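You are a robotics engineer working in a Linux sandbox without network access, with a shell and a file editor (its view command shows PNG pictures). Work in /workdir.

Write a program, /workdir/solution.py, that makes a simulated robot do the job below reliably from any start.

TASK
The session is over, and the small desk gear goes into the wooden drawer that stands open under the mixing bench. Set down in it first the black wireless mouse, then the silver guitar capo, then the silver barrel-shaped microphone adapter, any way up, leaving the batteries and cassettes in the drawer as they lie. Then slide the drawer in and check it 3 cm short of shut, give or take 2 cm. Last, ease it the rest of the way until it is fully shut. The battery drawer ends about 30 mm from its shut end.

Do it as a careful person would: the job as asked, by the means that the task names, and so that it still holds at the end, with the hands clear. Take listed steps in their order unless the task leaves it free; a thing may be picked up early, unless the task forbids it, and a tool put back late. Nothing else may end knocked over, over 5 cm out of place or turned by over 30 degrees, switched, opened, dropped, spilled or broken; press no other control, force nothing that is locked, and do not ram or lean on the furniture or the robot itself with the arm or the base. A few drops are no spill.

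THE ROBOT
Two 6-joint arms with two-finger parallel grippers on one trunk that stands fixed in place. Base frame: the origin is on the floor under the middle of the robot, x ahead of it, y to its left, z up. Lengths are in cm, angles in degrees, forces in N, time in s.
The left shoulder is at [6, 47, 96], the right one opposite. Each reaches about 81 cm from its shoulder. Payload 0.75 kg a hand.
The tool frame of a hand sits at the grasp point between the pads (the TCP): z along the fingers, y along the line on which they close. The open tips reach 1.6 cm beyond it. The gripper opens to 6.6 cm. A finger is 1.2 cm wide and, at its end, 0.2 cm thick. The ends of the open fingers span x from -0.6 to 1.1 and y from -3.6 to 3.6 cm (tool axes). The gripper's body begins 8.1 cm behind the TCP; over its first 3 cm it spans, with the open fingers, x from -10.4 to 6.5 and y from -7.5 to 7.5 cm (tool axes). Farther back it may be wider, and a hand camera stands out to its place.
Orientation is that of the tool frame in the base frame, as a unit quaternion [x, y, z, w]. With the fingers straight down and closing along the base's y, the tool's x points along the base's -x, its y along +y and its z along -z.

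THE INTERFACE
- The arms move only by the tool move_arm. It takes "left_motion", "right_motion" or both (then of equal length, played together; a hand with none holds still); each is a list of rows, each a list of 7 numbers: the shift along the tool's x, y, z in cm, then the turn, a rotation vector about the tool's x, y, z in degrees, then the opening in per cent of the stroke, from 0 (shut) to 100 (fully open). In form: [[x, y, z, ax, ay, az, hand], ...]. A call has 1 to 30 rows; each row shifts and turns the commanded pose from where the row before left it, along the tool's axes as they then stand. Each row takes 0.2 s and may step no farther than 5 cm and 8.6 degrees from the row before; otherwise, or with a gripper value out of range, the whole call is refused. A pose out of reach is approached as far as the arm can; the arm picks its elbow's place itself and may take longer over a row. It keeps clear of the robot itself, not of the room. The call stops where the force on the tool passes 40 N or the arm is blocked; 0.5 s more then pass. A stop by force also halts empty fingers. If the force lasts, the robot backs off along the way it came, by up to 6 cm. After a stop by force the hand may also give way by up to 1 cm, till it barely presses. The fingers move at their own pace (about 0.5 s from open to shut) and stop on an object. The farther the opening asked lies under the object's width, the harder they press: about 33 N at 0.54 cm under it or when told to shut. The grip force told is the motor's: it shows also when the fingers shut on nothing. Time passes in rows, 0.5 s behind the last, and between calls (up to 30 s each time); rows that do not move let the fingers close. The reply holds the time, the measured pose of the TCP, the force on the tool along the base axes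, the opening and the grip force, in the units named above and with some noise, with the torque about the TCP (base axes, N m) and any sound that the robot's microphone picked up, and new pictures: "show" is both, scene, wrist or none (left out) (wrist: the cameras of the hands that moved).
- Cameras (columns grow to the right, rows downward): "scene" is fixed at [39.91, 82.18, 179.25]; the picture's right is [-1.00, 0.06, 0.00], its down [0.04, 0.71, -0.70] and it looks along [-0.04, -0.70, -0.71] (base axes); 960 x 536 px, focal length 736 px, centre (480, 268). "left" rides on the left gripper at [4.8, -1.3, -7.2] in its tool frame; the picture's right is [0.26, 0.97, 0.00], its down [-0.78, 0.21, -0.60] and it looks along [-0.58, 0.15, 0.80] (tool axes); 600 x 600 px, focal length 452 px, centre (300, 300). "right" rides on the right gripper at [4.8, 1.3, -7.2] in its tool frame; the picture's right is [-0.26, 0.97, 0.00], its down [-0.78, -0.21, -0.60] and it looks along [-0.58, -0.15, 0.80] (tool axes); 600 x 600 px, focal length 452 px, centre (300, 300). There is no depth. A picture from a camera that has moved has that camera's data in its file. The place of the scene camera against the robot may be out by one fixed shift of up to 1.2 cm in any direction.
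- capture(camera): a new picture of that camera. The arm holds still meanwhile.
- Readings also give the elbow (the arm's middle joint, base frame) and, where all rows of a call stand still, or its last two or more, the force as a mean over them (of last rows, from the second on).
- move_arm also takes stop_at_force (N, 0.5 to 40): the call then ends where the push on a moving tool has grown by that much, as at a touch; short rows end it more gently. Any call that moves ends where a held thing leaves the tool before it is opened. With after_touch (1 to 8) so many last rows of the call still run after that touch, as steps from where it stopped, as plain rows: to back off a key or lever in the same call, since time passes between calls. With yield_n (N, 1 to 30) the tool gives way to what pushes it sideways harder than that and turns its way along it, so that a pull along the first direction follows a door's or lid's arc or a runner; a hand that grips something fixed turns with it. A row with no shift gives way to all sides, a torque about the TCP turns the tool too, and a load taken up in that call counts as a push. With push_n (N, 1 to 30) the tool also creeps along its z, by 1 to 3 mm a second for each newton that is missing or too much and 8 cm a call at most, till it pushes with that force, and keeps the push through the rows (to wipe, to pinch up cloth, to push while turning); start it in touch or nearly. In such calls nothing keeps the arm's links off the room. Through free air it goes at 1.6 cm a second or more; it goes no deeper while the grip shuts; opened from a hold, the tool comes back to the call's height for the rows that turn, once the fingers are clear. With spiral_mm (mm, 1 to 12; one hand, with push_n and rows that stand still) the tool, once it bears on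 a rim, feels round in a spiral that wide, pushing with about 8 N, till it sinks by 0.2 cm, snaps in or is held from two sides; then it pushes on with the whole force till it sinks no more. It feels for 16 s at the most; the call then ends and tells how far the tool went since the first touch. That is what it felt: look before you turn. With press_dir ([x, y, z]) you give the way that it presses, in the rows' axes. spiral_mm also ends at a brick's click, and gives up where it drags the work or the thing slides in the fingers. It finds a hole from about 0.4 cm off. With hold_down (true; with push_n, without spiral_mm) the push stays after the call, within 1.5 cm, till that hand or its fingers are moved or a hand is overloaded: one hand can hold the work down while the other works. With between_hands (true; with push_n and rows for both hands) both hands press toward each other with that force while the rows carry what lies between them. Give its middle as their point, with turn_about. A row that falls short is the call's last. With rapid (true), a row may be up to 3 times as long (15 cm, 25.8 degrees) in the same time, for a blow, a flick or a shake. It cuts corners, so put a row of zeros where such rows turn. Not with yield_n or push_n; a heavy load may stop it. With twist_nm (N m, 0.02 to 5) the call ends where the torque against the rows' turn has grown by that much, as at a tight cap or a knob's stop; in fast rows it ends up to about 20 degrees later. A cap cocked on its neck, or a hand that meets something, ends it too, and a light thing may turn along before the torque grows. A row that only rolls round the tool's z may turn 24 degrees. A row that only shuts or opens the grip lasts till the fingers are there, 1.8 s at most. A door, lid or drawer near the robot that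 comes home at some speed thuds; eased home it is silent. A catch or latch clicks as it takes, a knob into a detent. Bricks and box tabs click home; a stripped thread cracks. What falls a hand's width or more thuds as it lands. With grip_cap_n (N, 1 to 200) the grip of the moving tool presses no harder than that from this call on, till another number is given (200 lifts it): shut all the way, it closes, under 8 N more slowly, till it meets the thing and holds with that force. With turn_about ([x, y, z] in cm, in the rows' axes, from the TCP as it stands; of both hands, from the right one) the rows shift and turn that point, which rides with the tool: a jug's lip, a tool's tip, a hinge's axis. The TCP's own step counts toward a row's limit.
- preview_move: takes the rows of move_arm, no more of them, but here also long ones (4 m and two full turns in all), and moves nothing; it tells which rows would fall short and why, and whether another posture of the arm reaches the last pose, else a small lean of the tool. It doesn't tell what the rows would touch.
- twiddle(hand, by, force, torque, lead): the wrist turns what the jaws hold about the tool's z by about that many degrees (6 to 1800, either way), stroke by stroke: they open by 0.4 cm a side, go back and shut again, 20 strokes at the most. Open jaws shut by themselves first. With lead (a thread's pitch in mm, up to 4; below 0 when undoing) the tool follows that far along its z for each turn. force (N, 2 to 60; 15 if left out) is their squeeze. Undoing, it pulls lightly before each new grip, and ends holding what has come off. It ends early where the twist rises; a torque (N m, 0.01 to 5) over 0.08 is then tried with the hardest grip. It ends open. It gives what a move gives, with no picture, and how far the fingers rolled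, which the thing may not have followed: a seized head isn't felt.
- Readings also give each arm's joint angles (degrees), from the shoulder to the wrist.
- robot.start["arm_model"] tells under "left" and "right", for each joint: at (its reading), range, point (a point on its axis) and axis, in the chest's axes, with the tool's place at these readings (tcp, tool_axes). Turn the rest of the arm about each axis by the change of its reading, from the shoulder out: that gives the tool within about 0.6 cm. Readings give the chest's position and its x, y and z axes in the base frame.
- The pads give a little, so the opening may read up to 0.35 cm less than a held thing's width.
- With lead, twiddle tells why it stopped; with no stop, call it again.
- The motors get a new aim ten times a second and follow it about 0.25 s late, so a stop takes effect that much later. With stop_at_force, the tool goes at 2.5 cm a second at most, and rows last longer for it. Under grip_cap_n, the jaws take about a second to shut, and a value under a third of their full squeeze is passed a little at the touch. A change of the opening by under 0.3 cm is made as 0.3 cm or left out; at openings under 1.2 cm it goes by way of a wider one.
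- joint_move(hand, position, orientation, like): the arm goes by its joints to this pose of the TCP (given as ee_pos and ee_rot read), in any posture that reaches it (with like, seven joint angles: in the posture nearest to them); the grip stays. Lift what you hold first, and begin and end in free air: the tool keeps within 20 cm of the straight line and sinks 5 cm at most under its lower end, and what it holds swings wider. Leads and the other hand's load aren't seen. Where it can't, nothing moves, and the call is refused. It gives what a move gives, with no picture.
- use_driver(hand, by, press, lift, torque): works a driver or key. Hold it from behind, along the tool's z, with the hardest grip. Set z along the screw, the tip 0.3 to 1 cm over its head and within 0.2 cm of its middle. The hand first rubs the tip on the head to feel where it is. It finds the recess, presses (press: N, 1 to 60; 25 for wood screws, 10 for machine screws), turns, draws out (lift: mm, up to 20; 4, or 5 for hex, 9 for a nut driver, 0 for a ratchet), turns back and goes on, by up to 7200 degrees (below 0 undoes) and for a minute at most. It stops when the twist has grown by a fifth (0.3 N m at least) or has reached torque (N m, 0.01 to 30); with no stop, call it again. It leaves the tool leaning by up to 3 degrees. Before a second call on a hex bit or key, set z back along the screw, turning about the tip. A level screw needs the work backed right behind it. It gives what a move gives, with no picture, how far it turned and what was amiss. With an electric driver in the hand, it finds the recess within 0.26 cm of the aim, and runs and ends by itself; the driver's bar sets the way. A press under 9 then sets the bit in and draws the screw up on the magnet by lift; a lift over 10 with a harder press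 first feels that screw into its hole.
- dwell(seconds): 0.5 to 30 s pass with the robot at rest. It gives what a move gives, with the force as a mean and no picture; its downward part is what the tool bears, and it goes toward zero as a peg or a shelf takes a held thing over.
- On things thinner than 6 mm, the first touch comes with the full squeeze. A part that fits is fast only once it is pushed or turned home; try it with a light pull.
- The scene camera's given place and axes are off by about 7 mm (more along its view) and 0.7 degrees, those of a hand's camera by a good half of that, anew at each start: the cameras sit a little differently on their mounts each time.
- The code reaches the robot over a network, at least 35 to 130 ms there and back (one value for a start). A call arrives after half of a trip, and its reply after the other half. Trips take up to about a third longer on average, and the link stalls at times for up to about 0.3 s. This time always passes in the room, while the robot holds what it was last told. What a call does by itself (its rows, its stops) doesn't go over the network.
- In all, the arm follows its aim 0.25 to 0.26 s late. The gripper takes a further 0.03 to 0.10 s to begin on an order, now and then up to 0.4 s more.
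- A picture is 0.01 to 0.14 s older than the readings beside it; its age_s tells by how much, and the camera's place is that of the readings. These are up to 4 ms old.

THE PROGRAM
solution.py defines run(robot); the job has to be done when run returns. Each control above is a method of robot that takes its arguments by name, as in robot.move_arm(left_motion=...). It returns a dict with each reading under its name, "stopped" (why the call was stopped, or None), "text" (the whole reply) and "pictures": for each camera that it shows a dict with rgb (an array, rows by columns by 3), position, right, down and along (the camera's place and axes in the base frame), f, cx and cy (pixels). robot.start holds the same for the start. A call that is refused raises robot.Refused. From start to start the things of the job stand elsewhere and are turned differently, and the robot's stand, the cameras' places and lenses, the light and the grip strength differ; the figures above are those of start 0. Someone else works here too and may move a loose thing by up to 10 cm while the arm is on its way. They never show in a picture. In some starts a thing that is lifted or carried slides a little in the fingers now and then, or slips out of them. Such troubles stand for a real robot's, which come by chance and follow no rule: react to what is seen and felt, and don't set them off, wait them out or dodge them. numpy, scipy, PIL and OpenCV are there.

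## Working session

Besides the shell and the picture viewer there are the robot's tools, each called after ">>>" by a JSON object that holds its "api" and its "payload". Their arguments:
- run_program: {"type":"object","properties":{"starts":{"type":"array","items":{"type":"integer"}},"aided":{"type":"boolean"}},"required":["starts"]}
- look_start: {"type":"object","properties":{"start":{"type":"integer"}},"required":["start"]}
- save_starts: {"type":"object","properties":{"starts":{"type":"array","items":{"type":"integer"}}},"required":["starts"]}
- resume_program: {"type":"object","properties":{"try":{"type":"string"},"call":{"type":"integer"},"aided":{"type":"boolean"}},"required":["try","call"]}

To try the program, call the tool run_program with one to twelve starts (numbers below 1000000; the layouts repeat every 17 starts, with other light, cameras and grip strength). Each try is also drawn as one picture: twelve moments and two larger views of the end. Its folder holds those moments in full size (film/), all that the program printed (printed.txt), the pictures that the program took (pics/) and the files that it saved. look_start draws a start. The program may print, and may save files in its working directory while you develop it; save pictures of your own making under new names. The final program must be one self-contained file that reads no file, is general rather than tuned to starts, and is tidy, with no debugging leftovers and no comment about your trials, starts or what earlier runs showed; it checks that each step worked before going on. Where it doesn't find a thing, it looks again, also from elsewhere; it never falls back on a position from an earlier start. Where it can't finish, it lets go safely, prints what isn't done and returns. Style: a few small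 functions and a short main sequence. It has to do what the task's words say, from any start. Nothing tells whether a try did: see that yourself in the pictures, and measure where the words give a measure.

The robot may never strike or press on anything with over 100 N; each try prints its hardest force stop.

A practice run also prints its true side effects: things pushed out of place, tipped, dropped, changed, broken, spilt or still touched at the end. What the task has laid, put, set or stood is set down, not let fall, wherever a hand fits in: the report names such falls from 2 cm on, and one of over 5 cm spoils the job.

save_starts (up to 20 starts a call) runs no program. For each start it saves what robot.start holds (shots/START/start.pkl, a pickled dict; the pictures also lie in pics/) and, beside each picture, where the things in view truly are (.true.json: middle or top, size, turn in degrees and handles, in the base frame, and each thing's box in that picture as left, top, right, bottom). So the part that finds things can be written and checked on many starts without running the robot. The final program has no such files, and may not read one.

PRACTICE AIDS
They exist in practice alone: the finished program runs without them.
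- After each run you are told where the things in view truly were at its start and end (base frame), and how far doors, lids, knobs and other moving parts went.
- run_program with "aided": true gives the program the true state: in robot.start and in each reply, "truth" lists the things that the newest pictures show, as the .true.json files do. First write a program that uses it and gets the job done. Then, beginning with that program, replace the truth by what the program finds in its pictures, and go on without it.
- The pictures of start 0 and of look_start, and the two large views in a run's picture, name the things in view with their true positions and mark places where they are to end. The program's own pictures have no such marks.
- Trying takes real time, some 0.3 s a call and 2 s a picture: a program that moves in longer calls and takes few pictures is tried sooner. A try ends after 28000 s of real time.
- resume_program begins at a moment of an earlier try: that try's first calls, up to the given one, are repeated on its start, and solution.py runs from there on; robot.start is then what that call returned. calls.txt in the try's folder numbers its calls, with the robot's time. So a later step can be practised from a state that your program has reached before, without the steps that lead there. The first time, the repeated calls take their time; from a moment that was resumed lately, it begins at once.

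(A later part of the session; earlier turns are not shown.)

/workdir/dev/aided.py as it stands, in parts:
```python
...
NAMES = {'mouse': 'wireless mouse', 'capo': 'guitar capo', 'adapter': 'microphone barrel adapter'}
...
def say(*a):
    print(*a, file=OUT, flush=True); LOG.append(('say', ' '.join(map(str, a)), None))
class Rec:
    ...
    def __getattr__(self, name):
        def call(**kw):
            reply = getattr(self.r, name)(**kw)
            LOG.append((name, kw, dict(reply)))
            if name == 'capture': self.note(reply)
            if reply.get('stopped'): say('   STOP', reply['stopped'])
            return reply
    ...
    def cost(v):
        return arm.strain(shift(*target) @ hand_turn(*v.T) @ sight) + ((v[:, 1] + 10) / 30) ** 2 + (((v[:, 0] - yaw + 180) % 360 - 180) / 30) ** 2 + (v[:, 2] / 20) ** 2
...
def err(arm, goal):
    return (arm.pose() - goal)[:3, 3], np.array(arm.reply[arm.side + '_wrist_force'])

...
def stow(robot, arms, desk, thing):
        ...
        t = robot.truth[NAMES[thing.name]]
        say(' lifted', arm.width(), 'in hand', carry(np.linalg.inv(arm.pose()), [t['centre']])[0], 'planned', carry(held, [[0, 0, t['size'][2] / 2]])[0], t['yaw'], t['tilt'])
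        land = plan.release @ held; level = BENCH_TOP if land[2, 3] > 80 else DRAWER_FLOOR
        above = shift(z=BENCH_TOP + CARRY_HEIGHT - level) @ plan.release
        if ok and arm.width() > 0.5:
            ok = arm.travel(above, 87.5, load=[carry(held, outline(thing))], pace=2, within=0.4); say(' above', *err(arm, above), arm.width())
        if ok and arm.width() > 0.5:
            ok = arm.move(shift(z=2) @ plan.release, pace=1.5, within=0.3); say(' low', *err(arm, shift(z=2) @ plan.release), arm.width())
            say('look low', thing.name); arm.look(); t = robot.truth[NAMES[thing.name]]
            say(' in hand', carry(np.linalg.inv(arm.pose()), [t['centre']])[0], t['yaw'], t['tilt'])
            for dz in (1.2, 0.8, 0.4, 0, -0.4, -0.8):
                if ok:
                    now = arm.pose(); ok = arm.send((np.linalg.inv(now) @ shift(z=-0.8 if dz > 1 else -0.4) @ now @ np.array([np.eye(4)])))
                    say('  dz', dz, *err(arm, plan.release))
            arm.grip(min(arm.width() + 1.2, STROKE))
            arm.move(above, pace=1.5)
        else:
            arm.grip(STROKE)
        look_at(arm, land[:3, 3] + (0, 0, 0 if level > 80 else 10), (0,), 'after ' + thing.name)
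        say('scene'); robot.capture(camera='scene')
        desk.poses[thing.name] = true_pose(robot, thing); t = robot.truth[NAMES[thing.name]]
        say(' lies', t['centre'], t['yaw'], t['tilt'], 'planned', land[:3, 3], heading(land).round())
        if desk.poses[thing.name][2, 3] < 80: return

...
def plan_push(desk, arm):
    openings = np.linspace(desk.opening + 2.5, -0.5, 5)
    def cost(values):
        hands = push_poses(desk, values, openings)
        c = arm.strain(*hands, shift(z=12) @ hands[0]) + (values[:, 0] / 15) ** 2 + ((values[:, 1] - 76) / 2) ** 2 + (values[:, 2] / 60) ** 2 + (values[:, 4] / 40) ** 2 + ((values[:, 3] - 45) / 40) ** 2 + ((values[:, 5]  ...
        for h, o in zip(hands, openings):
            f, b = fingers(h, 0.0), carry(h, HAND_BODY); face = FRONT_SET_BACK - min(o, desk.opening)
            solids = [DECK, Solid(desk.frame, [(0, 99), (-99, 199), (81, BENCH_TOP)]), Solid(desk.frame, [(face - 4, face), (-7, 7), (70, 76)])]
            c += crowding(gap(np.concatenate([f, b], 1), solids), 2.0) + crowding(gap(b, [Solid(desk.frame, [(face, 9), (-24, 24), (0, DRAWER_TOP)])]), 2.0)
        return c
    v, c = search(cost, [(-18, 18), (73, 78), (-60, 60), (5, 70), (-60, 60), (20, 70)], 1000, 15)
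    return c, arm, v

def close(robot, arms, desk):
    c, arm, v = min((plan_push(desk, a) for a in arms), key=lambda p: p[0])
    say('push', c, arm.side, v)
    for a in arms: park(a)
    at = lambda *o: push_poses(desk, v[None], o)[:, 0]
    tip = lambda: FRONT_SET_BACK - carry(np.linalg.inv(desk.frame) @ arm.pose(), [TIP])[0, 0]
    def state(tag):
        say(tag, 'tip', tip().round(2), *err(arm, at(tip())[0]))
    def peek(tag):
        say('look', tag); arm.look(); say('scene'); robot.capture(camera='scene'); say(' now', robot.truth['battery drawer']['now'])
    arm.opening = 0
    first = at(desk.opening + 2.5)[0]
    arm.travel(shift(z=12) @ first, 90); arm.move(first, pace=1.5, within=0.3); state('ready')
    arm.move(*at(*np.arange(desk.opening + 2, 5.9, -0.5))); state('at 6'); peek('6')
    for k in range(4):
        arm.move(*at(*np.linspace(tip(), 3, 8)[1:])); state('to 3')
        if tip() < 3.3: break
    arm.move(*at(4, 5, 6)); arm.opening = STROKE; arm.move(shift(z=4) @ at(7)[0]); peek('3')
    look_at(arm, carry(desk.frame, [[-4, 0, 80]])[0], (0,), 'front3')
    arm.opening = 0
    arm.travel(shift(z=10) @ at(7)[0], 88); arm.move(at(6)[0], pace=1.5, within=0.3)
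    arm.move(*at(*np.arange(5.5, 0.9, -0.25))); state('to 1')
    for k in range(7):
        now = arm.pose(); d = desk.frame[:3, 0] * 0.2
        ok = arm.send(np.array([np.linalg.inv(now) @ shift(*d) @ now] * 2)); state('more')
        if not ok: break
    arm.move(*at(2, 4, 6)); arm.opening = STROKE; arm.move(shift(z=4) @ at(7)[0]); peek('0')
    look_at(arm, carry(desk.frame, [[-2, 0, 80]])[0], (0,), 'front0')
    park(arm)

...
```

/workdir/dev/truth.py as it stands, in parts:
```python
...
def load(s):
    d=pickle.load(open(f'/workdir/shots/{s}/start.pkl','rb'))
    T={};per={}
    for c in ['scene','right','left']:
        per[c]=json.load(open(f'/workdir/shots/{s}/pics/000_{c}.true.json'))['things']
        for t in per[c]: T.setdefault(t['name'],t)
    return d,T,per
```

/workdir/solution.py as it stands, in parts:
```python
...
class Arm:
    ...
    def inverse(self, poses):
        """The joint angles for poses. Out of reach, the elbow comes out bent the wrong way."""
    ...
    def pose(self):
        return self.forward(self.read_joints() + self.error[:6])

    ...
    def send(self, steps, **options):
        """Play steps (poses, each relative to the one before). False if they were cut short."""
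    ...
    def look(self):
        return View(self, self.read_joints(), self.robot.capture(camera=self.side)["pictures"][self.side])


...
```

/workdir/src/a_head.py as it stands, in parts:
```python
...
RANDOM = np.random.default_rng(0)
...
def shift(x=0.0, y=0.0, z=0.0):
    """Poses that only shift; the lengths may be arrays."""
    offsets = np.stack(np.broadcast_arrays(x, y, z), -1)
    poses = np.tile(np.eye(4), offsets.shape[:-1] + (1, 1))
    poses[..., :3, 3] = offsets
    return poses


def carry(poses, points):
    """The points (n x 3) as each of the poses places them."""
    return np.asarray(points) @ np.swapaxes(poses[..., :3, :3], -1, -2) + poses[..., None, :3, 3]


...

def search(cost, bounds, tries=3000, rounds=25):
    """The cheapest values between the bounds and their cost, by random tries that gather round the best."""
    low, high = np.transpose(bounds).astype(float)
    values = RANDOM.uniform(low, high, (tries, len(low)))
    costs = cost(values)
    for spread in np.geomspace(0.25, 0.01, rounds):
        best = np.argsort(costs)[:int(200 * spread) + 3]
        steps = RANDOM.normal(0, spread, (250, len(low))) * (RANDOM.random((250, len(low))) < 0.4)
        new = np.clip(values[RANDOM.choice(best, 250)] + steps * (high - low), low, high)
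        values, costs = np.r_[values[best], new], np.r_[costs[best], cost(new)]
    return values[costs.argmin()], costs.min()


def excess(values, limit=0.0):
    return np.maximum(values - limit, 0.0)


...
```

```bash
cd /workdir && python - <<'E'
p='src/a_head.py'; s=open(p).read()
old=s[s.index('def search('):s.index('def excess(')]
new='''def search(cost, bounds, tries=2000, rounds=50, brood=250):
    """The cheapest values between the bounds, and their cost: ever fewer of the best random tries walk downhill."""
    low, high = np.transpose(bounds).astype(float)
    values = RANDOM.uniform(low, high, (tries, len(low)))
    costs = cost(values)
    for stride, count in zip(np.geomspace(0.2, 0.01, rounds), np.geomspace(brood // 3, 2, rounds).astype(int)):
        best, shape = np.argsort(costs)[:count], (brood // count, count, len(low))
        steps = RANDOM.normal(0, stride, shape) * (RANDOM.random(shape) < 0.35) * (high - low)
        new = np.clip(values[best] + steps, low, high)
        costs = np.vstack([costs[best], cost(new.reshape(-1, len(low))).reshape(-1, count)])
        values, costs = np.vstack([values[None, best], new])[costs.argmin(0), np.arange(count)], costs.min(0)
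    return values[costs.argmin()], costs.min()


'''
open(p,'w').write(s.replace(old,new))
p='dev/aided.py'; s=open(p).read()
s=s.replace("500, 8)","500, 12, 100)")
s=s.replace("""            say('look low', thing.name); arm.look(); t = robot.truth[NAMES[thing.name]]
            say(' in hand', carry(np.linalg.inv(arm.pose()), [t['centre']])[0], t['yaw'], t['tilt'])
            for dz in (1.2, 0.8, 0.4, 0, -0.4, -0.8):
                if ok:
                    now = arm.pose(); ok = arm.send((np.linalg.inv(now) @ shift(z=-0.8 if dz > 1 else -0.4) @ now @ np.array([np.eye(4)])))
                    say('  dz', dz, *err(arm, plan.release))
""","""            if ok:
                now = arm.pose(); arm.send(np.array([np.linalg.inv(now) @ shift(z=-0.2) @ now] * 18), stop_at_force=7)
                say('  set', *err(arm, plan.release))
""")
s=s.replace("        say('scene'); robot.capture(camera='scene')\n        desk.poses[thing.name] = true_pose","        if not ok: say('scene'); robot.capture(camera='scene')\n        desk.poses[thing.name] = true_pose")
s=s.replace("; state('at 6'); peek('6')","; state('at 6')")
s=s.replace("+ (values[:, 0] / 15) ** 2 +","+ (excess(90 - arm.inverse(hands)[..., 2].min(0)) / 20) ** 2 + (values[:, 0] / 20) ** 2 +").replace("1000, 15)","1000, 25)")
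s=s.replace("        say('look', tag); arm.look(); say('scene'); robot.capture(camera='scene'); say(' now'","        say('look', tag); arm.look(); say(' now'")
s=s.replace("for k in range(7):","for k in range(16):").replace("        if not ok: break\n","        if not ok or k > 4 and tip() > before - 0.08: break\n").replace("        now = arm.pose(); d = desk","        before = tip(); now = arm.pose(); d = desk")
s=s.replace("            if reply.get('stopped'):","            if 'sound' in reply.get('text', '').lower() or 'heard' in reply.get('text', '').lower(): say('   TEXT', reply['text'][-200:])\n            if reply.get('stopped'):")
open(p,'w').write(s)
E
cat src/[a-e]_*.py dev/aided.py > solution.py; python -c "import solution"; python - <<'E'
import pickle
L=pickle.load(open('/workdir/runs/005_start5/log.pkl','rb'))
for n,k,r in L:
    if n=='move_arm' and r['stopped']: print(r['text']); print(list(r))
E
```

```text
t: 158.2
left_ee_pos: [64.39, 11.25, 88.83]
left_ee_rot: [0.139, 0.938, -0.018, 0.316]
left_wrist_force: [-10.0, 6.2, -1.7]
left_moment: [-0.13, -0.28, -0.1]
left_width: 0.0
left_grip_force: 25.1
left_joint angles: [35.5, 53.4, 0.0, 44.8, -18.8, 49.0, 26.9]
left_elbow: [28.51, 30.9, 109.09]
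right_ee_pos: [29.09, -49.65, 107.52]
right_ee_rot: [-0.009, 0.999, 0.025, 0.025]
right_wrist_force: [0.0, -0.7, -0.2]
right_moment: [-0.03, -0.11, 0.0]
right_width: 6.59
right_grip_force: 0.1
right_joint angles: [-9.4, -25.5, 0.0, 112.0, 3.3, 91.2, -10.3]
right_elbow: [-1.4, -45.8, 125.61]
left joints allow a turn about the tool's z of: [200.0, -140.0]
chest position: [-0.0, 0.01, 95.99]
chest axes: [[1.0, 0.0, 0.0], [0.0, 1.0, 0.0], [0.0, 0.0, 1.0]]
stopped in row 9 (left hand): the held thing left the tool; the commanded pose is now the measured one
['stopped', 'text', 't', 'left_ee_pos', 'left_ee_rot', 'left_wrist_force', 'left_moment', 'left_width', 'left_grip_force', 'left_joint angles', 'left_elbow', 'right_ee_pos', 'right_ee_rot', 'right_wrist_force', 'right_moment', 'right_width', 'right_grip_force', 'right_joint angles', 'right_elbow', "left joints allow a turn about the tool's z of", 'chest position', 'chest axes', 'stopped in row 9 (left hand)', 'truth', 'pictures']
```

>>> {"api": "run_program", "payload": {"starts": [7,9,12,15,2,3,4,1], "aided": true}}

```text
start 7: the program ran to its end; ended at 441 s after 190 calls; force stops 1, the hardest at 42 N; side effects: none; picture: runs/006_start7/film.png
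truly, at the start (base frame, cm): wireless mouse middle [65.3, 13.3, 85.5], turned -124.0 degrees; battery drawer tray top [59.8, -8.0, 71.6], turned -90.0 degrees; guitar capo middle [66.8, -9.7, 84.6], turned 71.0 degrees; microphone barrel adapter middle [65.3, -19.7, 84.9], turned 169.0 degrees; battery drawer middle [54.0, -8.0, 73.6], slid to 22.0 (shut 0.0, open 30.0)
truly, at the end (base frame, cm): wireless mouse middle [76.3, -22.7, 73.1], turned -156.0 degrees; guitar capo middle [74.0, -14.4, 72.2], turned 79.0 degrees; microphone barrel adapter middle [67.3, -23.6, 72.5], turned 98.0 degrees; battery drawer middle [76.0, -8.0, 73.6], slid to -0.0 (shut 0.0, open 30.0); arranger keyboard pitch bend lever middle [49.0, -55.0, 74.1], turned to -0.0 degrees (shut 0.0, open 42.0); arranger keyboard octave two c key middle [48.7, -61.2, 74.3], turned to -0.0 degrees (shut 0.0, open 3.0); arranger keyboard octave two d key middle [48.1, -63.6, 74.3], turned to -0.0 degrees (shut 0.0, open 3.0); arranger keyboard octave two c sharp key middle [51.7, -62.5, 75.2], turned to -0.0 degrees (shut 0.0, open 3.0); arranger keyboard octave two e key middle [48.7, -66.0, 74.3], turned to -0.0 degrees (shut 0.0, open 3.0); arranger keyboard octave two d sharp key middle [51.7, -64.7, 75.2], turned to -0.0 degrees (shut 0.0, open 3.0); arranger keyboard octave two f key middle [48.7, -67.9, 74.3], turned to -0.0 degrees (shut 0.0, open 3.0); arranger keyboard octave two g key middle [48.1, -70.3, 74.3], turned to -0.0 degrees (shut 0.0, open 3.0); arranger keyboard octave two f sharp key middle [51.7, -69.2, 75.2], turned to -0.0 degrees (shut 0.0, open 3.0); arranger keyboard octave two a key middle [48.1, -72.5, 74.3], turned to -0.0 degrees (shut 0.0, open 3.0); keyboard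 volume knob middle [63.0, -51.0, 77.4], turned to 135.0 degrees (shut 0.0, open 270.0)
truly, parts that move: battery drawer slides from 0 (shut) to 300 (open) mm: 220 at the start, -0 to 220 on the way, -0 at the end; arranger keyboard pitch bend lever turns from 0 (shut) to 42 (open) degrees: -0 at the start, -0 to -0 on the way, -0 at the end; arranger keyboard octave two c key turns from 0 (shut) to 3 (open) degrees: -0 at the start, -0 to -0 on the way, -0 at the end; arranger keyboard octave two d key turns from 0 (shut) to 3 (open) degrees: -0 at the start, -0 to -0 on the way, -0 at the end; arranger keyboard octave two c sharp key turns from 0 (shut) to 3 (open) degrees: -0 at the start, -0 to -0 on the way, -0 at the end; arranger keyboard octave two e key turns from 0 (shut) to 3 (open) degrees: -0 at the start, -0 to -0 on the way, -0 at the end; arranger keyboard octave two d sharp key turns from 0 (shut) to 3 (open) degrees: -0 at the start, -0 to -0 on the way, -0 at the end; arranger keyboard octave two f key turns from 0 (shut) to 3 (open) degrees: -0 at the start, -0 to -0 on the way, -0 at the end

start 9: the program ran to its end; ended at 468 s after 243 calls; force stops 10, the hardest at 40 N; side effects: none; picture: runs/006_start9/film.png
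truly, at the start (base frame, cm): wireless mouse middle [43.3, 48.9, 85.5], turned -160.0 degrees; battery drawer tray top [55.0, 29.6, 71.6], turned -45.0 degrees; guitar capo middle [69.0, 44.4, 84.6], turned 65.0 degrees; microphone barrel adapter middle [70.6, 27.7, 84.9], turned 145.0 degrees; battery drawer middle [50.9, 25.5, 73.6], slid to 22.0 (shut 0.0, open 30.0); rechargeable cell middle [35.3, 32.8, 72.3], turned -56.0 degrees; rechargeable cell middle [33.2, 30.1, 72.3], turned -49.0 degrees; rechargeable cell middle [37.7, 34.9, 72.3], turned -40.0 degrees; rechargeable cell middle [40.2, 37.2, 72.3], turned -36.0 degrees; rechargeable cell middle [42.4, 39.3, 72.3], turned -37.0 degrees; rechargeable cell middle [40.1, 27.6, 72.3], turned -36.0 degrees; rechargeable cell middle [37.7, 25.4, 72.3], turned -45.0 degrees; rechargeable cell middle [42.6, 30.3, 72.3], turned -49.0 degrees; rechargeable cell middle [44.6, 32.2, 72.3], turned -54.0 degrees; rechargeable cell middle [47.5, 34.4, 72.3], turned -52.0 degrees; cassette middle [50.0, 43.0, 72.1], turned -46.0 degrees
truly, at the end (base frame, cm): guitar capo middle [69.0, 32.8, 84.6], turned 40.0 degrees; battery drawer middle [66.5, 41.0, 73.6], slid to -0.0 (shut 0.0, open 30.0); tone channel fader middle [49.6, 79.8, 91.1], slid to 0.0 (shut 0.0, open 6.0); phono channel fader middle [46.3, 83.1, 91.1], slid to 0.0 (shut 0.0, open 6.0); recorder record button middle [65.0, 62.7, 89.8], slid to -0.0 (shut 0.0, open 0.3); recorder play button middle [66.9, 60.8, 89.8], slid to -0.0 (shut 0.0, open 0.3); tape channel fader middle [43.0, 86.4, 91.1], slid to 0.0 (shut 0.0, open 6.0); master fader middle [58.7, 77.1, 91.1], slid to 4.5 (shut 0.0, open 6.0); recorder rewind button middle [68.8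, 58.9, 89.8], slid to -0.0 (shut 0.0, open 0.3); drums channel fader middle [39.7, 89.7, 91.1], slid to 0.0 (shut 0.0, open 6.0); recorder fast forward button middle [70.7, 57.0, 89.8], slid to -0.0 (shut 0.0, open 0.3)
truly, parts that move: battery drawer slides from 0 (shut) to 300 (open) mm: 220 at the start, -0 to 220 on the way, -0 at the end; tone channel fader slides from 0 (shut) to 60 (open) mm: 0 at the start, 0 to 0 on the way, 0 at the end; phono channel fader slides from 0 (shut) to 60 (open) mm: 0 at the start, 0 to 0 on the way, 0 at the end; recorder record button slides from 0 (shut) to 3 (open) mm: -0 at the start, -0 to -0 on the way, -0 at the end; tape channel fader slides from 0 (shut) to 60 (open) mm: 0 at the start, 0 to 0 on the way, 0 at the end; recorder play button slides from 0 (shut) to 3 (open) mm: -0 at the start, -0 to -0 on the way, -0 at the end; recorder rewind button slides from 0 (shut) to 3 (open) mm: -0 at the start, -0 to -0 on the way, -0 at the end; recorder fast forward button slides from 0 (shut) to 3 (open) mm: -0 at the start, -0 to -0 on the way, -0 at the end

start 12: the program ran to its end; ended at 444 s after 180 calls; force stops 2, the hardest at 51 N; side effects: none; picture: runs/006_start12/film.png
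truly, at the start (base frame, cm): wireless mouse middle [62.3, 9.1, 85.5], turned 157.0 degrees; battery drawer tray top [54.8, -13.0, 71.6], turned -90.0 degrees; guitar capo middle [68.3, -16.9, 84.6], turned 99.0 degrees; microphone barrel adapter middle [70.5, -27.0, 84.9], turned 133.0 degrees; battery drawer middle [49.0, -13.0, 73.6], slid to 22.0 (shut 0.0, open 30.0); rechargeable cell middle [39.5, -11.2, 72.3], turned -81.0 degrees; rechargeable cell middle [42.9, -10.7, 72.3], turned -81.0 degrees; rechargeable cell middle [39.7, -3.7, 72.3], turned -90.0 degrees; rechargeable cell middle [46.0, -11.0, 72.3], turned -93.0 degrees; rechargeable cell middle [42.9, -3.8, 72.3], turned -81.0 degrees; rechargeable cell middle [49.2, -10.7, 72.3], turned -83.0 degrees; rechargeable cell middle [46.5, -3.7, 72.3], turned -94.0 degrees; rechargeable cell middle [39.8, 2.7, 72.3], turned -94.0 degrees; rechargeable cell middle [52.2, -11.2, 72.3], turned -85.0 degrees; rechargeable cell middle [49.4, -3.8, 72.3], turned -99.0 degrees; rechargeable cell middle [43.2, 3.2, 72.3], turned -101.0 degrees
truly, at the end (base frame, cm): wireless mouse middle [67.4, -19.6, 73.1], turned -175.0 degrees; guitar capo middle [67.5, -30.1, 72.2], turned 31.0 degrees; microphone barrel adapter middle [73.4, -25.6, 72.5], turned 152.0 degrees; battery drawer middle [71.0, -13.0, 73.6], slid to -0.0 (shut 0.0, open 30.0); arranger keyboard pitch bend lever middle [44.0, -60.0, 74.1], turned to -0.0 degrees (shut 0.0, open 42.0); arranger keyboard octave two c key middle [43.7, -66.2, 74.3], turned to -0.0 degrees (shut 0.0, open 3.0); arranger keyboard octave two d key middle [43.1, -68.6, 74.3], turned to -0.0 degrees (shut 0.0, open 3.0); arranger keyboard octave two c sharp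 key middle [46.7, -67.5, 75.2], turned to -0.0 degrees (shut 0.0, open 3.0); arranger keyboard octave two d sharp key middle [46.7, -69.7, 75.2], turned to -0.0 degrees (shut 0.0, open 3.0); keyboard volume knob middle [58.0, -56.0, 77.4], turned to 135.0 degrees (shut 0.0, open 270.0); arranger keyboard octave two e key middle [43.7, -71.0, 74.3], turned to -0.0 degrees (shut 0.0, open 3.0); arranger keyboard octave two f key middle [43.7, -72.9, 74.3], turned to -0.0 degrees (shut 0.0, open 3.0); arranger keyboard record button middle [58.0, -62.5, 76.9], slid to -0.0 (shut 0.0, open 0.3); arranger keyboard octave two f sharp key middle [46.7, -74.2, 75.2], turned to -0.0 degrees (shut 0.0, open 3.0); arranger keyboard octave two g key middle [43.1, -75.3, 74.3], turned to -0.0 degrees (shut 0.0, open 3.0); arranger keyboard playback button middle [58.0, -67.3, 76.9], slid to -0.0 (shut 0.0, open 0.3)
truly, parts that move: battery drawer slides from 0 (shut) to 300 (open) mm: 220 at the start, -0 to 220 on the way, -0 at the end; keyboard volume knob turns from 0 (shut) to 270 (open) degrees: 135 at the start, 135 to 135 on the way, 135 at the end; tape channel fader slides from 0 (shut) to 60 (open) mm: 0 at the start, 0 to 0 on the way, 0 at the end; phono channel fader slides from 0 (shut) to 60 (open) mm: 0 at the start, 0 to 0 on the way, 0 at the end; drums channel fader slides from 0 (shut) to 60 (open) mm: 0 at the start, 0 to 0 on the way, 0 at the end; tone channel fader slides from 0 (shut) to 60 (open) mm: 0 at the start, 0 to 0 on the way, 0 at the end; keys channel fader slides from 0 (shut) to 60 (open) mm: 0 at the start, 0 to 0 on the way, 0 at the end; mic channel fader slides from 0 (shut) to 60 (open) mm: 0 at the start, 0 to 0 on the way, 0 at the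 end

start 15: the program ran to its end; ended at 451 s after 181 calls; force stops 1, the hardest at 44 N; side effects: none; picture: runs/006_start15/film.png
truly, at the start (base frame, cm): wireless mouse middle [61.4, 12.2, 85.5], turned -139.0 degrees; battery drawer tray top [54.8, -13.0, 71.6], turned -90.0 degrees; guitar capo middle [61.0, -13.4, 84.6], turned 102.0 degrees; microphone barrel adapter middle [74.0, -18.5, 84.9], turned 125.0 degrees; battery drawer middle [49.0, -13.0, 73.6], slid to 22.0 (shut 0.0, open 30.0); rechargeable cell middle [39.5, -11.2, 72.3], turned -81.0 degrees; rechargeable cell middle [42.9, -10.7, 72.3], turned -81.0 degrees; rechargeable cell middle [46.0, -11.0, 72.3], turned -93.0 degrees; rechargeable cell middle [49.2, -10.7, 72.3], turned -83.0 degrees; rechargeable cell middle [39.7, -3.7, 72.3], turned -90.0 degrees; rechargeable cell middle [52.2, -11.2, 72.3], turned -85.0 degrees; rechargeable cell middle [42.9, -3.8, 72.3], turned -81.0 degrees; rechargeable cell middle [46.5, -3.7, 72.3], turned -94.0 degrees; rechargeable cell middle [49.4, -3.8, 72.3], turned -99.0 degrees; rechargeable cell middle [52.9, -4.3, 72.3], turned -97.0 degrees; cassette middle [60.9, -25.0, 72.1], turned -88.0 degrees
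truly, at the end (base frame, cm): wireless mouse middle [73.2, -25.2, 73.1], turned -152.0 degrees; guitar capo middle [66.3, -20.8, 72.2], turned 134.0 degrees; microphone barrel adapter middle [65.0, -29.5, 72.5], turned 72.0 degrees; battery drawer middle [71.0, -13.0, 73.6], slid to -0.0 (shut 0.0, open 30.0); arranger keyboard pitch bend lever middle [44.0, -60.0, 74.1], turned to -0.0 degrees (shut 0.0, open 42.0); arranger keyboard octave two c key middle [43.7, -66.2, 74.3], turned to -0.0 degrees (shut 0.0, open 3.0); arranger keyboard octave two d key middle [43.1, -68.6, 74.3], turned to -0.0 degrees (shut 0.0, open 3.0); arranger keyboard octave two c sharp key middle [46.7, -67.5, 75.2], turned to -0.0 degrees (shut 0.0, open 3.0); keyboard volume knob middle [58.0, -56.0, 77.4], turned to 135.0 degrees (shut 0.0, open 270.0); arranger keyboard octave two d sharp key middle [46.7, -69.7, 75.2], turned to -0.0 degrees (shut 0.0, open 3.0); arranger keyboard octave two e key middle [43.7, -71.0, 74.3], turned to -0.0 degrees (shut 0.0, open 3.0); arranger keyboard octave two f key middle [43.7, -72.9, 74.3], turned to -0.0 degrees (shut 0.0, open 3.0); arranger keyboard record button middle [58.0, -62.5, 76.9], slid to -0.0 (shut 0.0, open 0.3); arranger keyboard octave two f sharp key middle [46.7, -74.2, 75.2], turned to -0.0 degrees (shut 0.0, open 3.0); arranger keyboard octave two g key middle [43.1, -75.3, 74.3], turned to -0.0 degrees (shut 0.0, open 3.0); arranger keyboard playback button middle [58.0, -67.3, 76.9], slid to -0.0 (shut 0.0, open 0.3)
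truly, parts that move: battery drawer slides from 0 (shut) to 300 (open) mm: 220 at the start, -0 to 220 on the way, -0 at the end; arranger keyboard pitch bend lever turns from 0 (shut) to 42 (open) degrees: -0 at the start, -0 to -0 on the way, -0 at the end; arranger keyboard octave two c key turns from 0 (shut) to 3 (open) degrees: -0 at the start, -0 to -0 on the way, -0 at the end; arranger keyboard octave two d key turns from 0 (shut) to 3 (open) degrees: -0 at the start, -0 to -0 on the way, -0 at the end; arranger keyboard octave two c sharp key turns from 0 (shut) to 3 (open) degrees: -0 at the start, -0 to -0 on the way, -0 at the end; arranger keyboard octave two e key turns from 0 (shut) to 3 (open) degrees: -0 at the start, -0 to -0 on the way, -0 at the end; arranger keyboard octave two f key turns from 0 (shut) to 3 (open) degrees: -0 at the start, -0 to -0 on the way, -0 at the end; arranger keyboard octave two g key turns from 0 (shut) to 3 (open) degrees: -0 at the start, -0 to -0 on the way, -0 at the end

start 2: the program ran to its end; ended at 355 s after 153 calls; force stops 1, the hardest at 53 N; side effects: none; picture: runs/006_start2/film.png
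truly, at the start (base frame, cm): wireless mouse middle [59.4, 16.9, 85.5], turned -87.0 degrees; battery drawer tray top [49.8, 12.0, 71.6], turned -90.0 degrees; guitar capo middle [68.5, 16.7, 84.6], turned -97.0 degrees; microphone barrel adapter middle [60.1, -7.8, 84.9], turned 156.0 degrees; battery drawer middle [44.0, 12.0, 73.6], slid to 22.0 (shut 0.0, open 30.0); rechargeable cell middle [34.7, 21.3, 72.3], turned -90.0 degrees; rechargeable cell middle [34.8, 27.8, 72.3], turned -94.0 degrees; rechargeable cell middle [37.9, 21.2, 72.3], turned -81.0 degrees; rechargeable cell middle [38.2, 28.2, 72.3], turned -101.0 degrees; rechargeable cell middle [41.5, 21.3, 72.3], turned -94.0 degrees; rechargeable cell middle [41.4, 28.0, 72.3], turned -85.0 degrees; rechargeable cell middle [34.5, 13.8, 72.3], turned -81.0 degrees; rechargeable cell middle [37.9, 14.3, 72.3], turned -81.0 degrees; rechargeable cell middle [44.4, 21.2, 72.3], turned -99.0 degrees; rechargeable cell middle [44.7, 27.9, 72.3], turned -81.0 degrees; rechargeable cell middle [41.0, 14.0, 72.3], turned -93.0 degrees
truly, at the end (base frame, cm): battery drawer middle [66.0, 12.0, 73.6], slid to -0.0 (shut 0.0, open 30.0); arranger keyboard octave two g key middle [38.1, -50.3, 74.3], turned to -0.0 degrees (shut 0.0, open 3.0); arranger keyboard octave two a key middle [38.1, -52.5, 74.3], turned to -0.0 degrees (shut 0.0, open 3.0); arranger keyboard octave two f key middle [38.7, -47.9, 74.3], turned to -0.0 degrees (shut 0.0, open 3.0); arranger keyboard octave two g sharp key middle [41.7, -51.4, 75.2], turned to -0.0 degrees (shut 0.0, open 3.0); arranger keyboard octave two f sharp key middle [41.7, -49.2, 75.2], turned to -0.0 degrees (shut 0.0, open 3.0); arranger keyboard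 octave two b key middle [38.7, -54.9, 74.3], turned to -0.0 degrees (shut 0.0, open 3.0); arranger keyboard octave two a sharp key middle [41.7, -53.7, 75.2], turned to -0.0 degrees (shut 0.0, open 3.0); arranger keyboard octave two e key middle [38.7, -46.0, 74.3], turned to -0.0 degrees (shut 0.0, open 3.0); mini keyboard octave three f key middle [43.6, -65.7, 79.3], turned to -0.0 degrees (shut 0.0, open 3.0); arranger keyboard octave three c key middle [38.7, -56.9, 74.3], turned to -0.0 degrees (shut 0.0, open 3.0); arranger keyboard octave two d key middle [38.1, -43.6, 74.3], turned to -0.0 degrees (shut 0.0, open 3.0); arranger keyboard octave two d sharp key middle [41.7, -44.7, 75.2], turned to -0.0 degrees (shut 0.0, open 3.0); arranger keyboard octave three d key middle [38.1, -59.2, 74.3], turned to -0.0 degrees (shut 0.0, open 3.0); arranger keyboard octave three c sharp key middle [41.7, -58.1, 75.2], turned to -0.0 degrees (shut 0.0, open 3.0); mini keyboard octave three f sharp key middle [45.5, -66.7, 80.1], turned to -0.0 degrees (shut 0.0, open 3.0)
truly, parts that move: battery drawer slides from 0 (shut) to 300 (open) mm: 220 at the start, -0 to 220 on the way, -0 at the end; arranger keyboard octave two c key turns from 0 (shut) to 3 (open) degrees: -0 at the start, -0 to -0 on the way, -0 at the end; arranger keyboard pitch bend lever turns from 0 (shut) to 42 (open) degrees: -0 at the start, -0 to -0 on the way, -0 at the end; arranger keyboard playback button slides from 0 (shut) to 3 (open) mm: -0 at the start, -0 to -0 on the way, -0 at the end; arranger keyboard backing start button slides from 0 (shut) to 3 (open) mm: -0 at the start, -0 to -0 on the way, -0 at the end; arranger keyboard power button slides from 0 (shut) to 3 (open) mm: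 -0 at the start, -0 to -0 on the way, -0 at the end; recorder record button slides from 0 (shut) to 3 (open) mm: -0 at the start, -0 to -0 on the way, -0 at the end; arranger keyboard octave two f key turns from 0 (shut) to 3 (open) degrees: -0 at the start, -0 to -0 on the way, -0 at the end

start 3: the program ran to its end; ended at 384 s after 175 calls; force stops 1, the hardest at 40 N; side effects: wireless mouse was let fall 2 cm into its place; picture: runs/006_start3/film.png
truly, at the start (base frame, cm): wireless mouse middle [60.1, 26.8, 85.5], turned 100.0 degrees; battery drawer tray top [49.8, 2.0, 71.6], turned -90.0 degrees; guitar capo middle [66.3, -7.6, 84.6], turned -168.0 degrees; microphone barrel adapter middle [52.9, -0.4, 84.9], turned -159.0 degrees; battery drawer middle [44.0, 2.0, 73.6], slid to 22.0 (shut 0.0, open 30.0); rechargeable cell middle [34.5, 3.8, 72.3], turned -81.0 degrees; rechargeable cell middle [34.8, 17.8, 72.3], turned -94.0 degrees; rechargeable cell middle [37.9, 4.3, 72.3], turned -81.0 degrees; rechargeable cell middle [38.2, 18.2, 72.3], turned -101.0 degrees; rechargeable cell middle [34.7, 11.3, 72.3], turned -90.0 degrees; rechargeable cell middle [37.9, 11.2, 72.3], turned -81.0 degrees; rechargeable cell middle [41.4, 18.0, 72.3], turned -85.0 degrees; rechargeable cell middle [41.0, 4.0, 72.3], turned -93.0 degrees; rechargeable cell middle [41.5, 11.3, 72.3], turned -94.0 degrees; rechargeable cell middle [44.7, 17.9, 72.3], turned -81.0 degrees; rechargeable cell middle [44.4, 11.2, 72.3], turned -99.0 degrees
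truly, at the end (base frame, cm): wireless mouse middle [63.6, -5.7, 73.1], turned 44.0 degrees; guitar capo middle [57.0, -11.3, 72.2], turned -3.0 degrees; microphone barrel adapter middle [65.2, -16.1, 72.5], turned 171.0 degrees; battery drawer middle [66.0, 2.0, 73.6], slid to -0.0 (shut 0.0, open 30.0); arranger keyboard octave two c key middle [38.7, -51.2, 74.3], turned to -0.0 degrees (shut 0.0, open 3.0); arranger keyboard octave two d key middle [38.1, -53.6, 74.3], turned to -0.0 degrees (shut 0.0, open 3.0); arranger keyboard octave two c sharp key middle [41.7, -52.5, 75.2], turned to -0.0 degrees (shut 0.0, open 3.0); arranger keyboard octave two d sharp key middle [41.7, -54.7, 75.2], turned to -0.0 degrees (shut 0.0, open 3.0); arranger keyboard octave two e key middle [38.7, -56.0, 74.3], turned to -0.0 degrees (shut 0.0, open 3.0); arranger keyboard pitch bend lever middle [39.0, -45.0, 74.1], turned to -0.0 degrees (shut 0.0, open 42.0); arranger keyboard octave two f key middle [38.7, -57.9, 74.3], turned to -0.0 degrees (shut 0.0, open 3.0); arranger keyboard octave two f sharp key middle [41.7, -59.2, 75.2], turned to -0.0 degrees (shut 0.0, open 3.0); arranger keyboard octave two g key middle [38.1, -60.3, 74.3], turned to -0.0 degrees (shut 0.0, open 3.0); arranger keyboard octave two g sharp key middle [41.7, -61.4, 75.2], turned to -0.0 degrees (shut 0.0, open 3.0); arranger keyboard octave two a key middle [38.1, -62.5, 74.3], turned to -0.0 degrees (shut 0.0, open 3.0); arranger keyboard octave two a sharp key middle [41.7, -63.7, 75.2], turned to -0.0 degrees (shut 0.0, open 3.0)
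truly, parts that move: battery drawer slides from 0 (shut) to 300 (open) mm: 220 at the start, -0 to 220 on the way, -0 at the end; arranger keyboard octave two c key turns from 0 (shut) to 3 (open) degrees: -0 at the start, -0 to -0 on the way, -0 at the end; arranger keyboard octave two c sharp key turns from 0 (shut) to 3 (open) degrees: -0 at the start, -0 to -0 on the way, -0 at the end; arranger keyboard octave two d key turns from 0 (shut) to 3 (open) degrees: -0 at the start, -0 to -0 on the way, -0 at the end; arranger keyboard pitch bend lever turns from 0 (shut) to 42 (open) degrees: -0 at the start, -0 to -0 on the way, -0 at the end; arranger keyboard octave two d sharp key turns from 0 (shut) to 3 (open) degrees: -0 at the start, -0 to -0 on the way, -0 at the end; arranger keyboard octave two e key turns from 0 (shut) to 3 (open) degrees: -0 at the start, -0 to -0 on the way, -0 at the end; arranger keyboard octave two f key turns from 0 (shut) to 3 (open) degrees: -0 at the start, -0 to -0 on the way, -0 at the end

start 4: the program ran to its end; ended at 414 s after 181 calls; force stops 0; side effects: none; picture: runs/006_start4/film.png
truly, at the start (base frame, cm): wireless mouse middle [62.3, 7.5, 85.5], turned 76.0 degrees; battery drawer tray top [49.8, -18.0, 71.6], turned -90.0 degrees; guitar capo middle [63.7, -18.0, 84.6], turned 125.0 degrees; microphone barrel adapter middle [59.3, -35.9, 84.9], turned -52.0 degrees; battery drawer middle [44.0, -18.0, 73.6], slid to 22.0 (shut 0.0, open 30.0); rechargeable cell middle [34.5, -16.2, 72.3], turned -81.0 degrees; rechargeable cell middle [37.8, -15.7, 72.3], turned -81.0 degrees; adapter drawer middle [66.1, 72.0, 73.6], slid to 0.0 (shut 0.0, open 30.0); rechargeable cell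 middle [41.0, -16.0, 72.3], turned -93.0 degrees; rechargeable cell middle [44.2, -15.7, 72.3], turned -83.0 degrees; rechargeable cell middle [34.7, -8.7, 72.3], turned -90.0 degrees; rechargeable cell middle [47.2, -16.2, 72.3], turned -85.0 degrees; rechargeable cell middle [37.9, -8.8, 72.3], turned -81.0 degrees; rechargeable cell middle [41.5, -8.7, 72.3], turned -94.0 degrees; rechargeable cell middle [44.4, -8.8, 72.3], turned -99.0 degrees; rechargeable cell middle [78.5, 72.5, 84.7], turned -98.0 degrees
truly, at the end (base frame, cm): wireless mouse middle [65.2, -26.3, 73.1], turned 60.0 degrees; guitar capo middle [60.2, -30.7, 72.2], turned 161.0 degrees; microphone barrel adapter middle [55.8, -24.5, 72.5], turned -100.0 degrees; battery drawer middle [66.0, -18.0, 73.6], slid to -0.0 (shut 0.0, open 30.0); arranger keyboard pitch bend lever middle [39.0, -65.0, 74.1], turned to -0.0 degrees (shut 0.0, open 42.0); keyboard volume knob middle [53.0, -61.0, 77.4], turned to 135.0 degrees (shut 0.0, open 270.0); arranger keyboard octave two c key middle [38.7, -71.2, 74.3], turned to -0.0 degrees (shut 0.0, open 3.0); arranger keyboard octave two c sharp key middle [41.7, -72.5, 75.2], turned to -0.0 degrees (shut 0.0, open 3.0); arranger keyboard octave two d key middle [38.1, -73.6, 74.3], turned to -0.0 degrees (shut 0.0, open 3.0); arranger keyboard record button middle [53.0, -67.5, 76.9], slid to -0.0 (shut 0.0, open 0.3); arranger keyboard octave two d sharp key middle [41.7, -74.7, 75.2], turned to -0.0 degrees (shut 0.0, open 3.0); arranger keyboard octave two e key middle [38.7, -76.0, 74.3], turned to -0.0 degrees (shut 0.0, open 3.0); arranger keyboard octave two f key middle [38.7, -77.9, 74.3], turned to -0.0 degrees (shut 0.0, open 3.0); arranger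 keyboard power button middle [60.0, -61.0, 76.9], slid to -0.0 (shut 0.0, open 0.3); arranger keyboard octave two f sharp key middle [41.7, -79.2, 75.2], turned to -0.0 degrees (shut 0.0, open 3.0); arranger keyboard next voice button middle [59.0, -67.5, 76.9], slid to -0.0 (shut 0.0, open 0.3)
truly, parts that move: battery drawer slides from 0 (shut) to 300 (open) mm: 220 at the start, -0 to 220 on the way, -0 at the end; adapter drawer slides from 0 (shut) to 300 (open) mm: 0 at the start, 0 to 0 on the way, 0 at the end; arranger keyboard pitch bend lever turns from 0 (shut) to 42 (open) degrees: -0 at the start, -0 to -0 on the way, -0 at the end; arranger keyboard octave two c key turns from 0 (shut) to 3 (open) degrees: -0 at the start, -0 to -0 on the way, -0 at the end; arranger keyboard octave two c sharp key turns from 0 (shut) to 3 (open) degrees: -0 at the start, -0 to -0 on the way, -0 at the end; arranger keyboard octave two d key turns from 0 (shut) to 3 (open) degrees: -0 at the start, -0 to -0 on the way, -0 at the end; arranger keyboard octave two d sharp key turns from 0 (shut) to 3 (open) degrees: -0 at the start, -0 to -0 on the way, -0 at the end; arranger keyboard octave two e key turns from 0 (shut) to 3 (open) degrees: -0 at the start, -0 to -0 on the way, -0 at the end

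start 1: the program ran to its end; ended at 543 s after 275 calls; force stops 7, the hardest at 46 N; side effects: none; picture: runs/006_start1/film.png
truly, at the start (base frame, cm): wireless mouse middle [74.9, 28.6, 85.5], turned 114.0 degrees; battery drawer tray top [54.8, 7.0, 71.6], turned -90.0 degrees; guitar capo middle [59.7, 8.2, 84.6], turned 177.0 degrees; microphone barrel adapter middle [61.1, -15.1, 84.9], turned 52.0 degrees; battery drawer middle [49.0, 7.0, 73.6], slid to 22.0 (shut 0.0, open 30.0); rechargeable cell middle [39.5, 8.8, 72.3], turned -81.0 degrees; rechargeable cell middle [42.9, 9.3, 72.3], turned -81.0 degrees; rechargeable cell middle [46.0, 9.0, 72.3], turned -93.0 degrees; rechargeable cell middle [49.2, 9.3, 72.3], turned -83.0 degrees; rechargeable cell middle [52.2, 8.8, 72.3], turned -85.0 degrees; rechargeable cell middle [39.7, 16.3, 72.3], turned -90.0 degrees; rechargeable cell middle [42.9, 16.2, 72.3], turned -81.0 degrees; rechargeable cell middle [46.5, 16.3, 72.3], turned -94.0 degrees; cassette middle [60.9, -5.0, 72.1], turned -88.0 degrees; rechargeable cell middle [49.4, 16.2, 72.3], turned -99.0 degrees; rechargeable cell middle [52.9, 15.7, 72.3], turned -97.0 degrees
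truly, at the end (base frame, cm): wireless mouse middle [71.5, 21.2, 85.5], turned 118.0 degrees; battery drawer middle [71.0, 7.0, 73.6], slid to -0.0 (shut 0.0, open 30.0); arranger keyboard octave two d key middle [43.1, -48.6, 74.3], turned to -0.0 degrees (shut 0.0, open 3.0); arranger keyboard octave two e key middle [43.7, -51.0, 74.3], turned to -0.0 degrees (shut 0.0, open 3.0); arranger keyboard octave two f key middle [43.7, -52.9, 74.3], turned to -0.0 degrees (shut 0.0, open 3.0); arranger keyboard octave two g key middle [43.1, -55.3, 74.3], turned to -0.0 degrees (shut 0.0, open 3.0); arranger keyboard octave two c key middle [43.7, -46.2, 74.3], turned to -0.0 degrees (shut 0.0, open 3.0); arranger keyboard octave two a key middle [43.1, -57.5, 74.3], turned to -0.0 degrees (shut 0.0, open 3.0); arranger keyboard octave two d sharp key middle [46.7, -49.7, 75.2], turned to -0.0 degrees (shut 0.0, open 3.0); arranger keyboard octave two c sharp key middle [46.7, -47.5, 75.2], turned to -0.0 degrees (shut 0.0, open 3.0); arranger keyboard octave two f sharp key middle [46.7, -54.2, 75.2], turned to -0.0 degrees (shut 0.0, open 3.0); arranger keyboard octave two g sharp key middle [46.7, -56.4, 75.2], turned to -0.0 degrees (shut 0.0, open 3.0); arranger keyboard octave two b key middle [43.7, -59.9, 74.3], turned to -0.0 degrees (shut 0.0, open 3.0); arranger keyboard octave two a sharp key middle [46.7, -58.7, 75.2], turned to -0.0 degrees (shut 0.0, open 3.0); arranger keyboard octave three c key middle [43.7, -61.9, 74.3], turned to -0.0 degrees (shut 0.0, open 3.0); arranger keyboard pitch bend lever middle [44.0, -40.0, 74.1], turned to -0.0 degrees (shut 0.0, open 42.0)
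truly, parts that move: battery drawer slides from 0 (shut) to 300 (open) mm: 220 at the start, -0 to 220 on the way, -0 at the end; arranger keyboard octave two d key turns from 0 (shut) to 3 (open) degrees: -0 at the start, -0 to -0 on the way, -0 at the end; arranger keyboard octave two c key turns from 0 (shut) to 3 (open) degrees: -0 at the start, -0 to -0 on the way, -0 at the end; arranger keyboard octave two e key turns from 0 (shut) to 3 (open) degrees: -0 at the start, -0 to -0 on the way, -0 at the end; arranger keyboard octave two c sharp key turns from 0 (shut) to 3 (open) degrees: -0 at the start, -0 to -0 on the way, -0 at the end; arranger keyboard octave two d sharp key turns from 0 (shut) to 3 (open) degrees: -0 at the start, -0 to -0 on the way, -0 at the end; arranger keyboard octave two f key turns from 0 (shut) to 3 (open) degrees: -0 at the start, -0 to -0 on the way, -0 at the end; arranger keyboard octave two g key turns from 0 (shut) to 3 (open) degrees: -0 at the start, -0 to -0 on the way, -0 at the end
```

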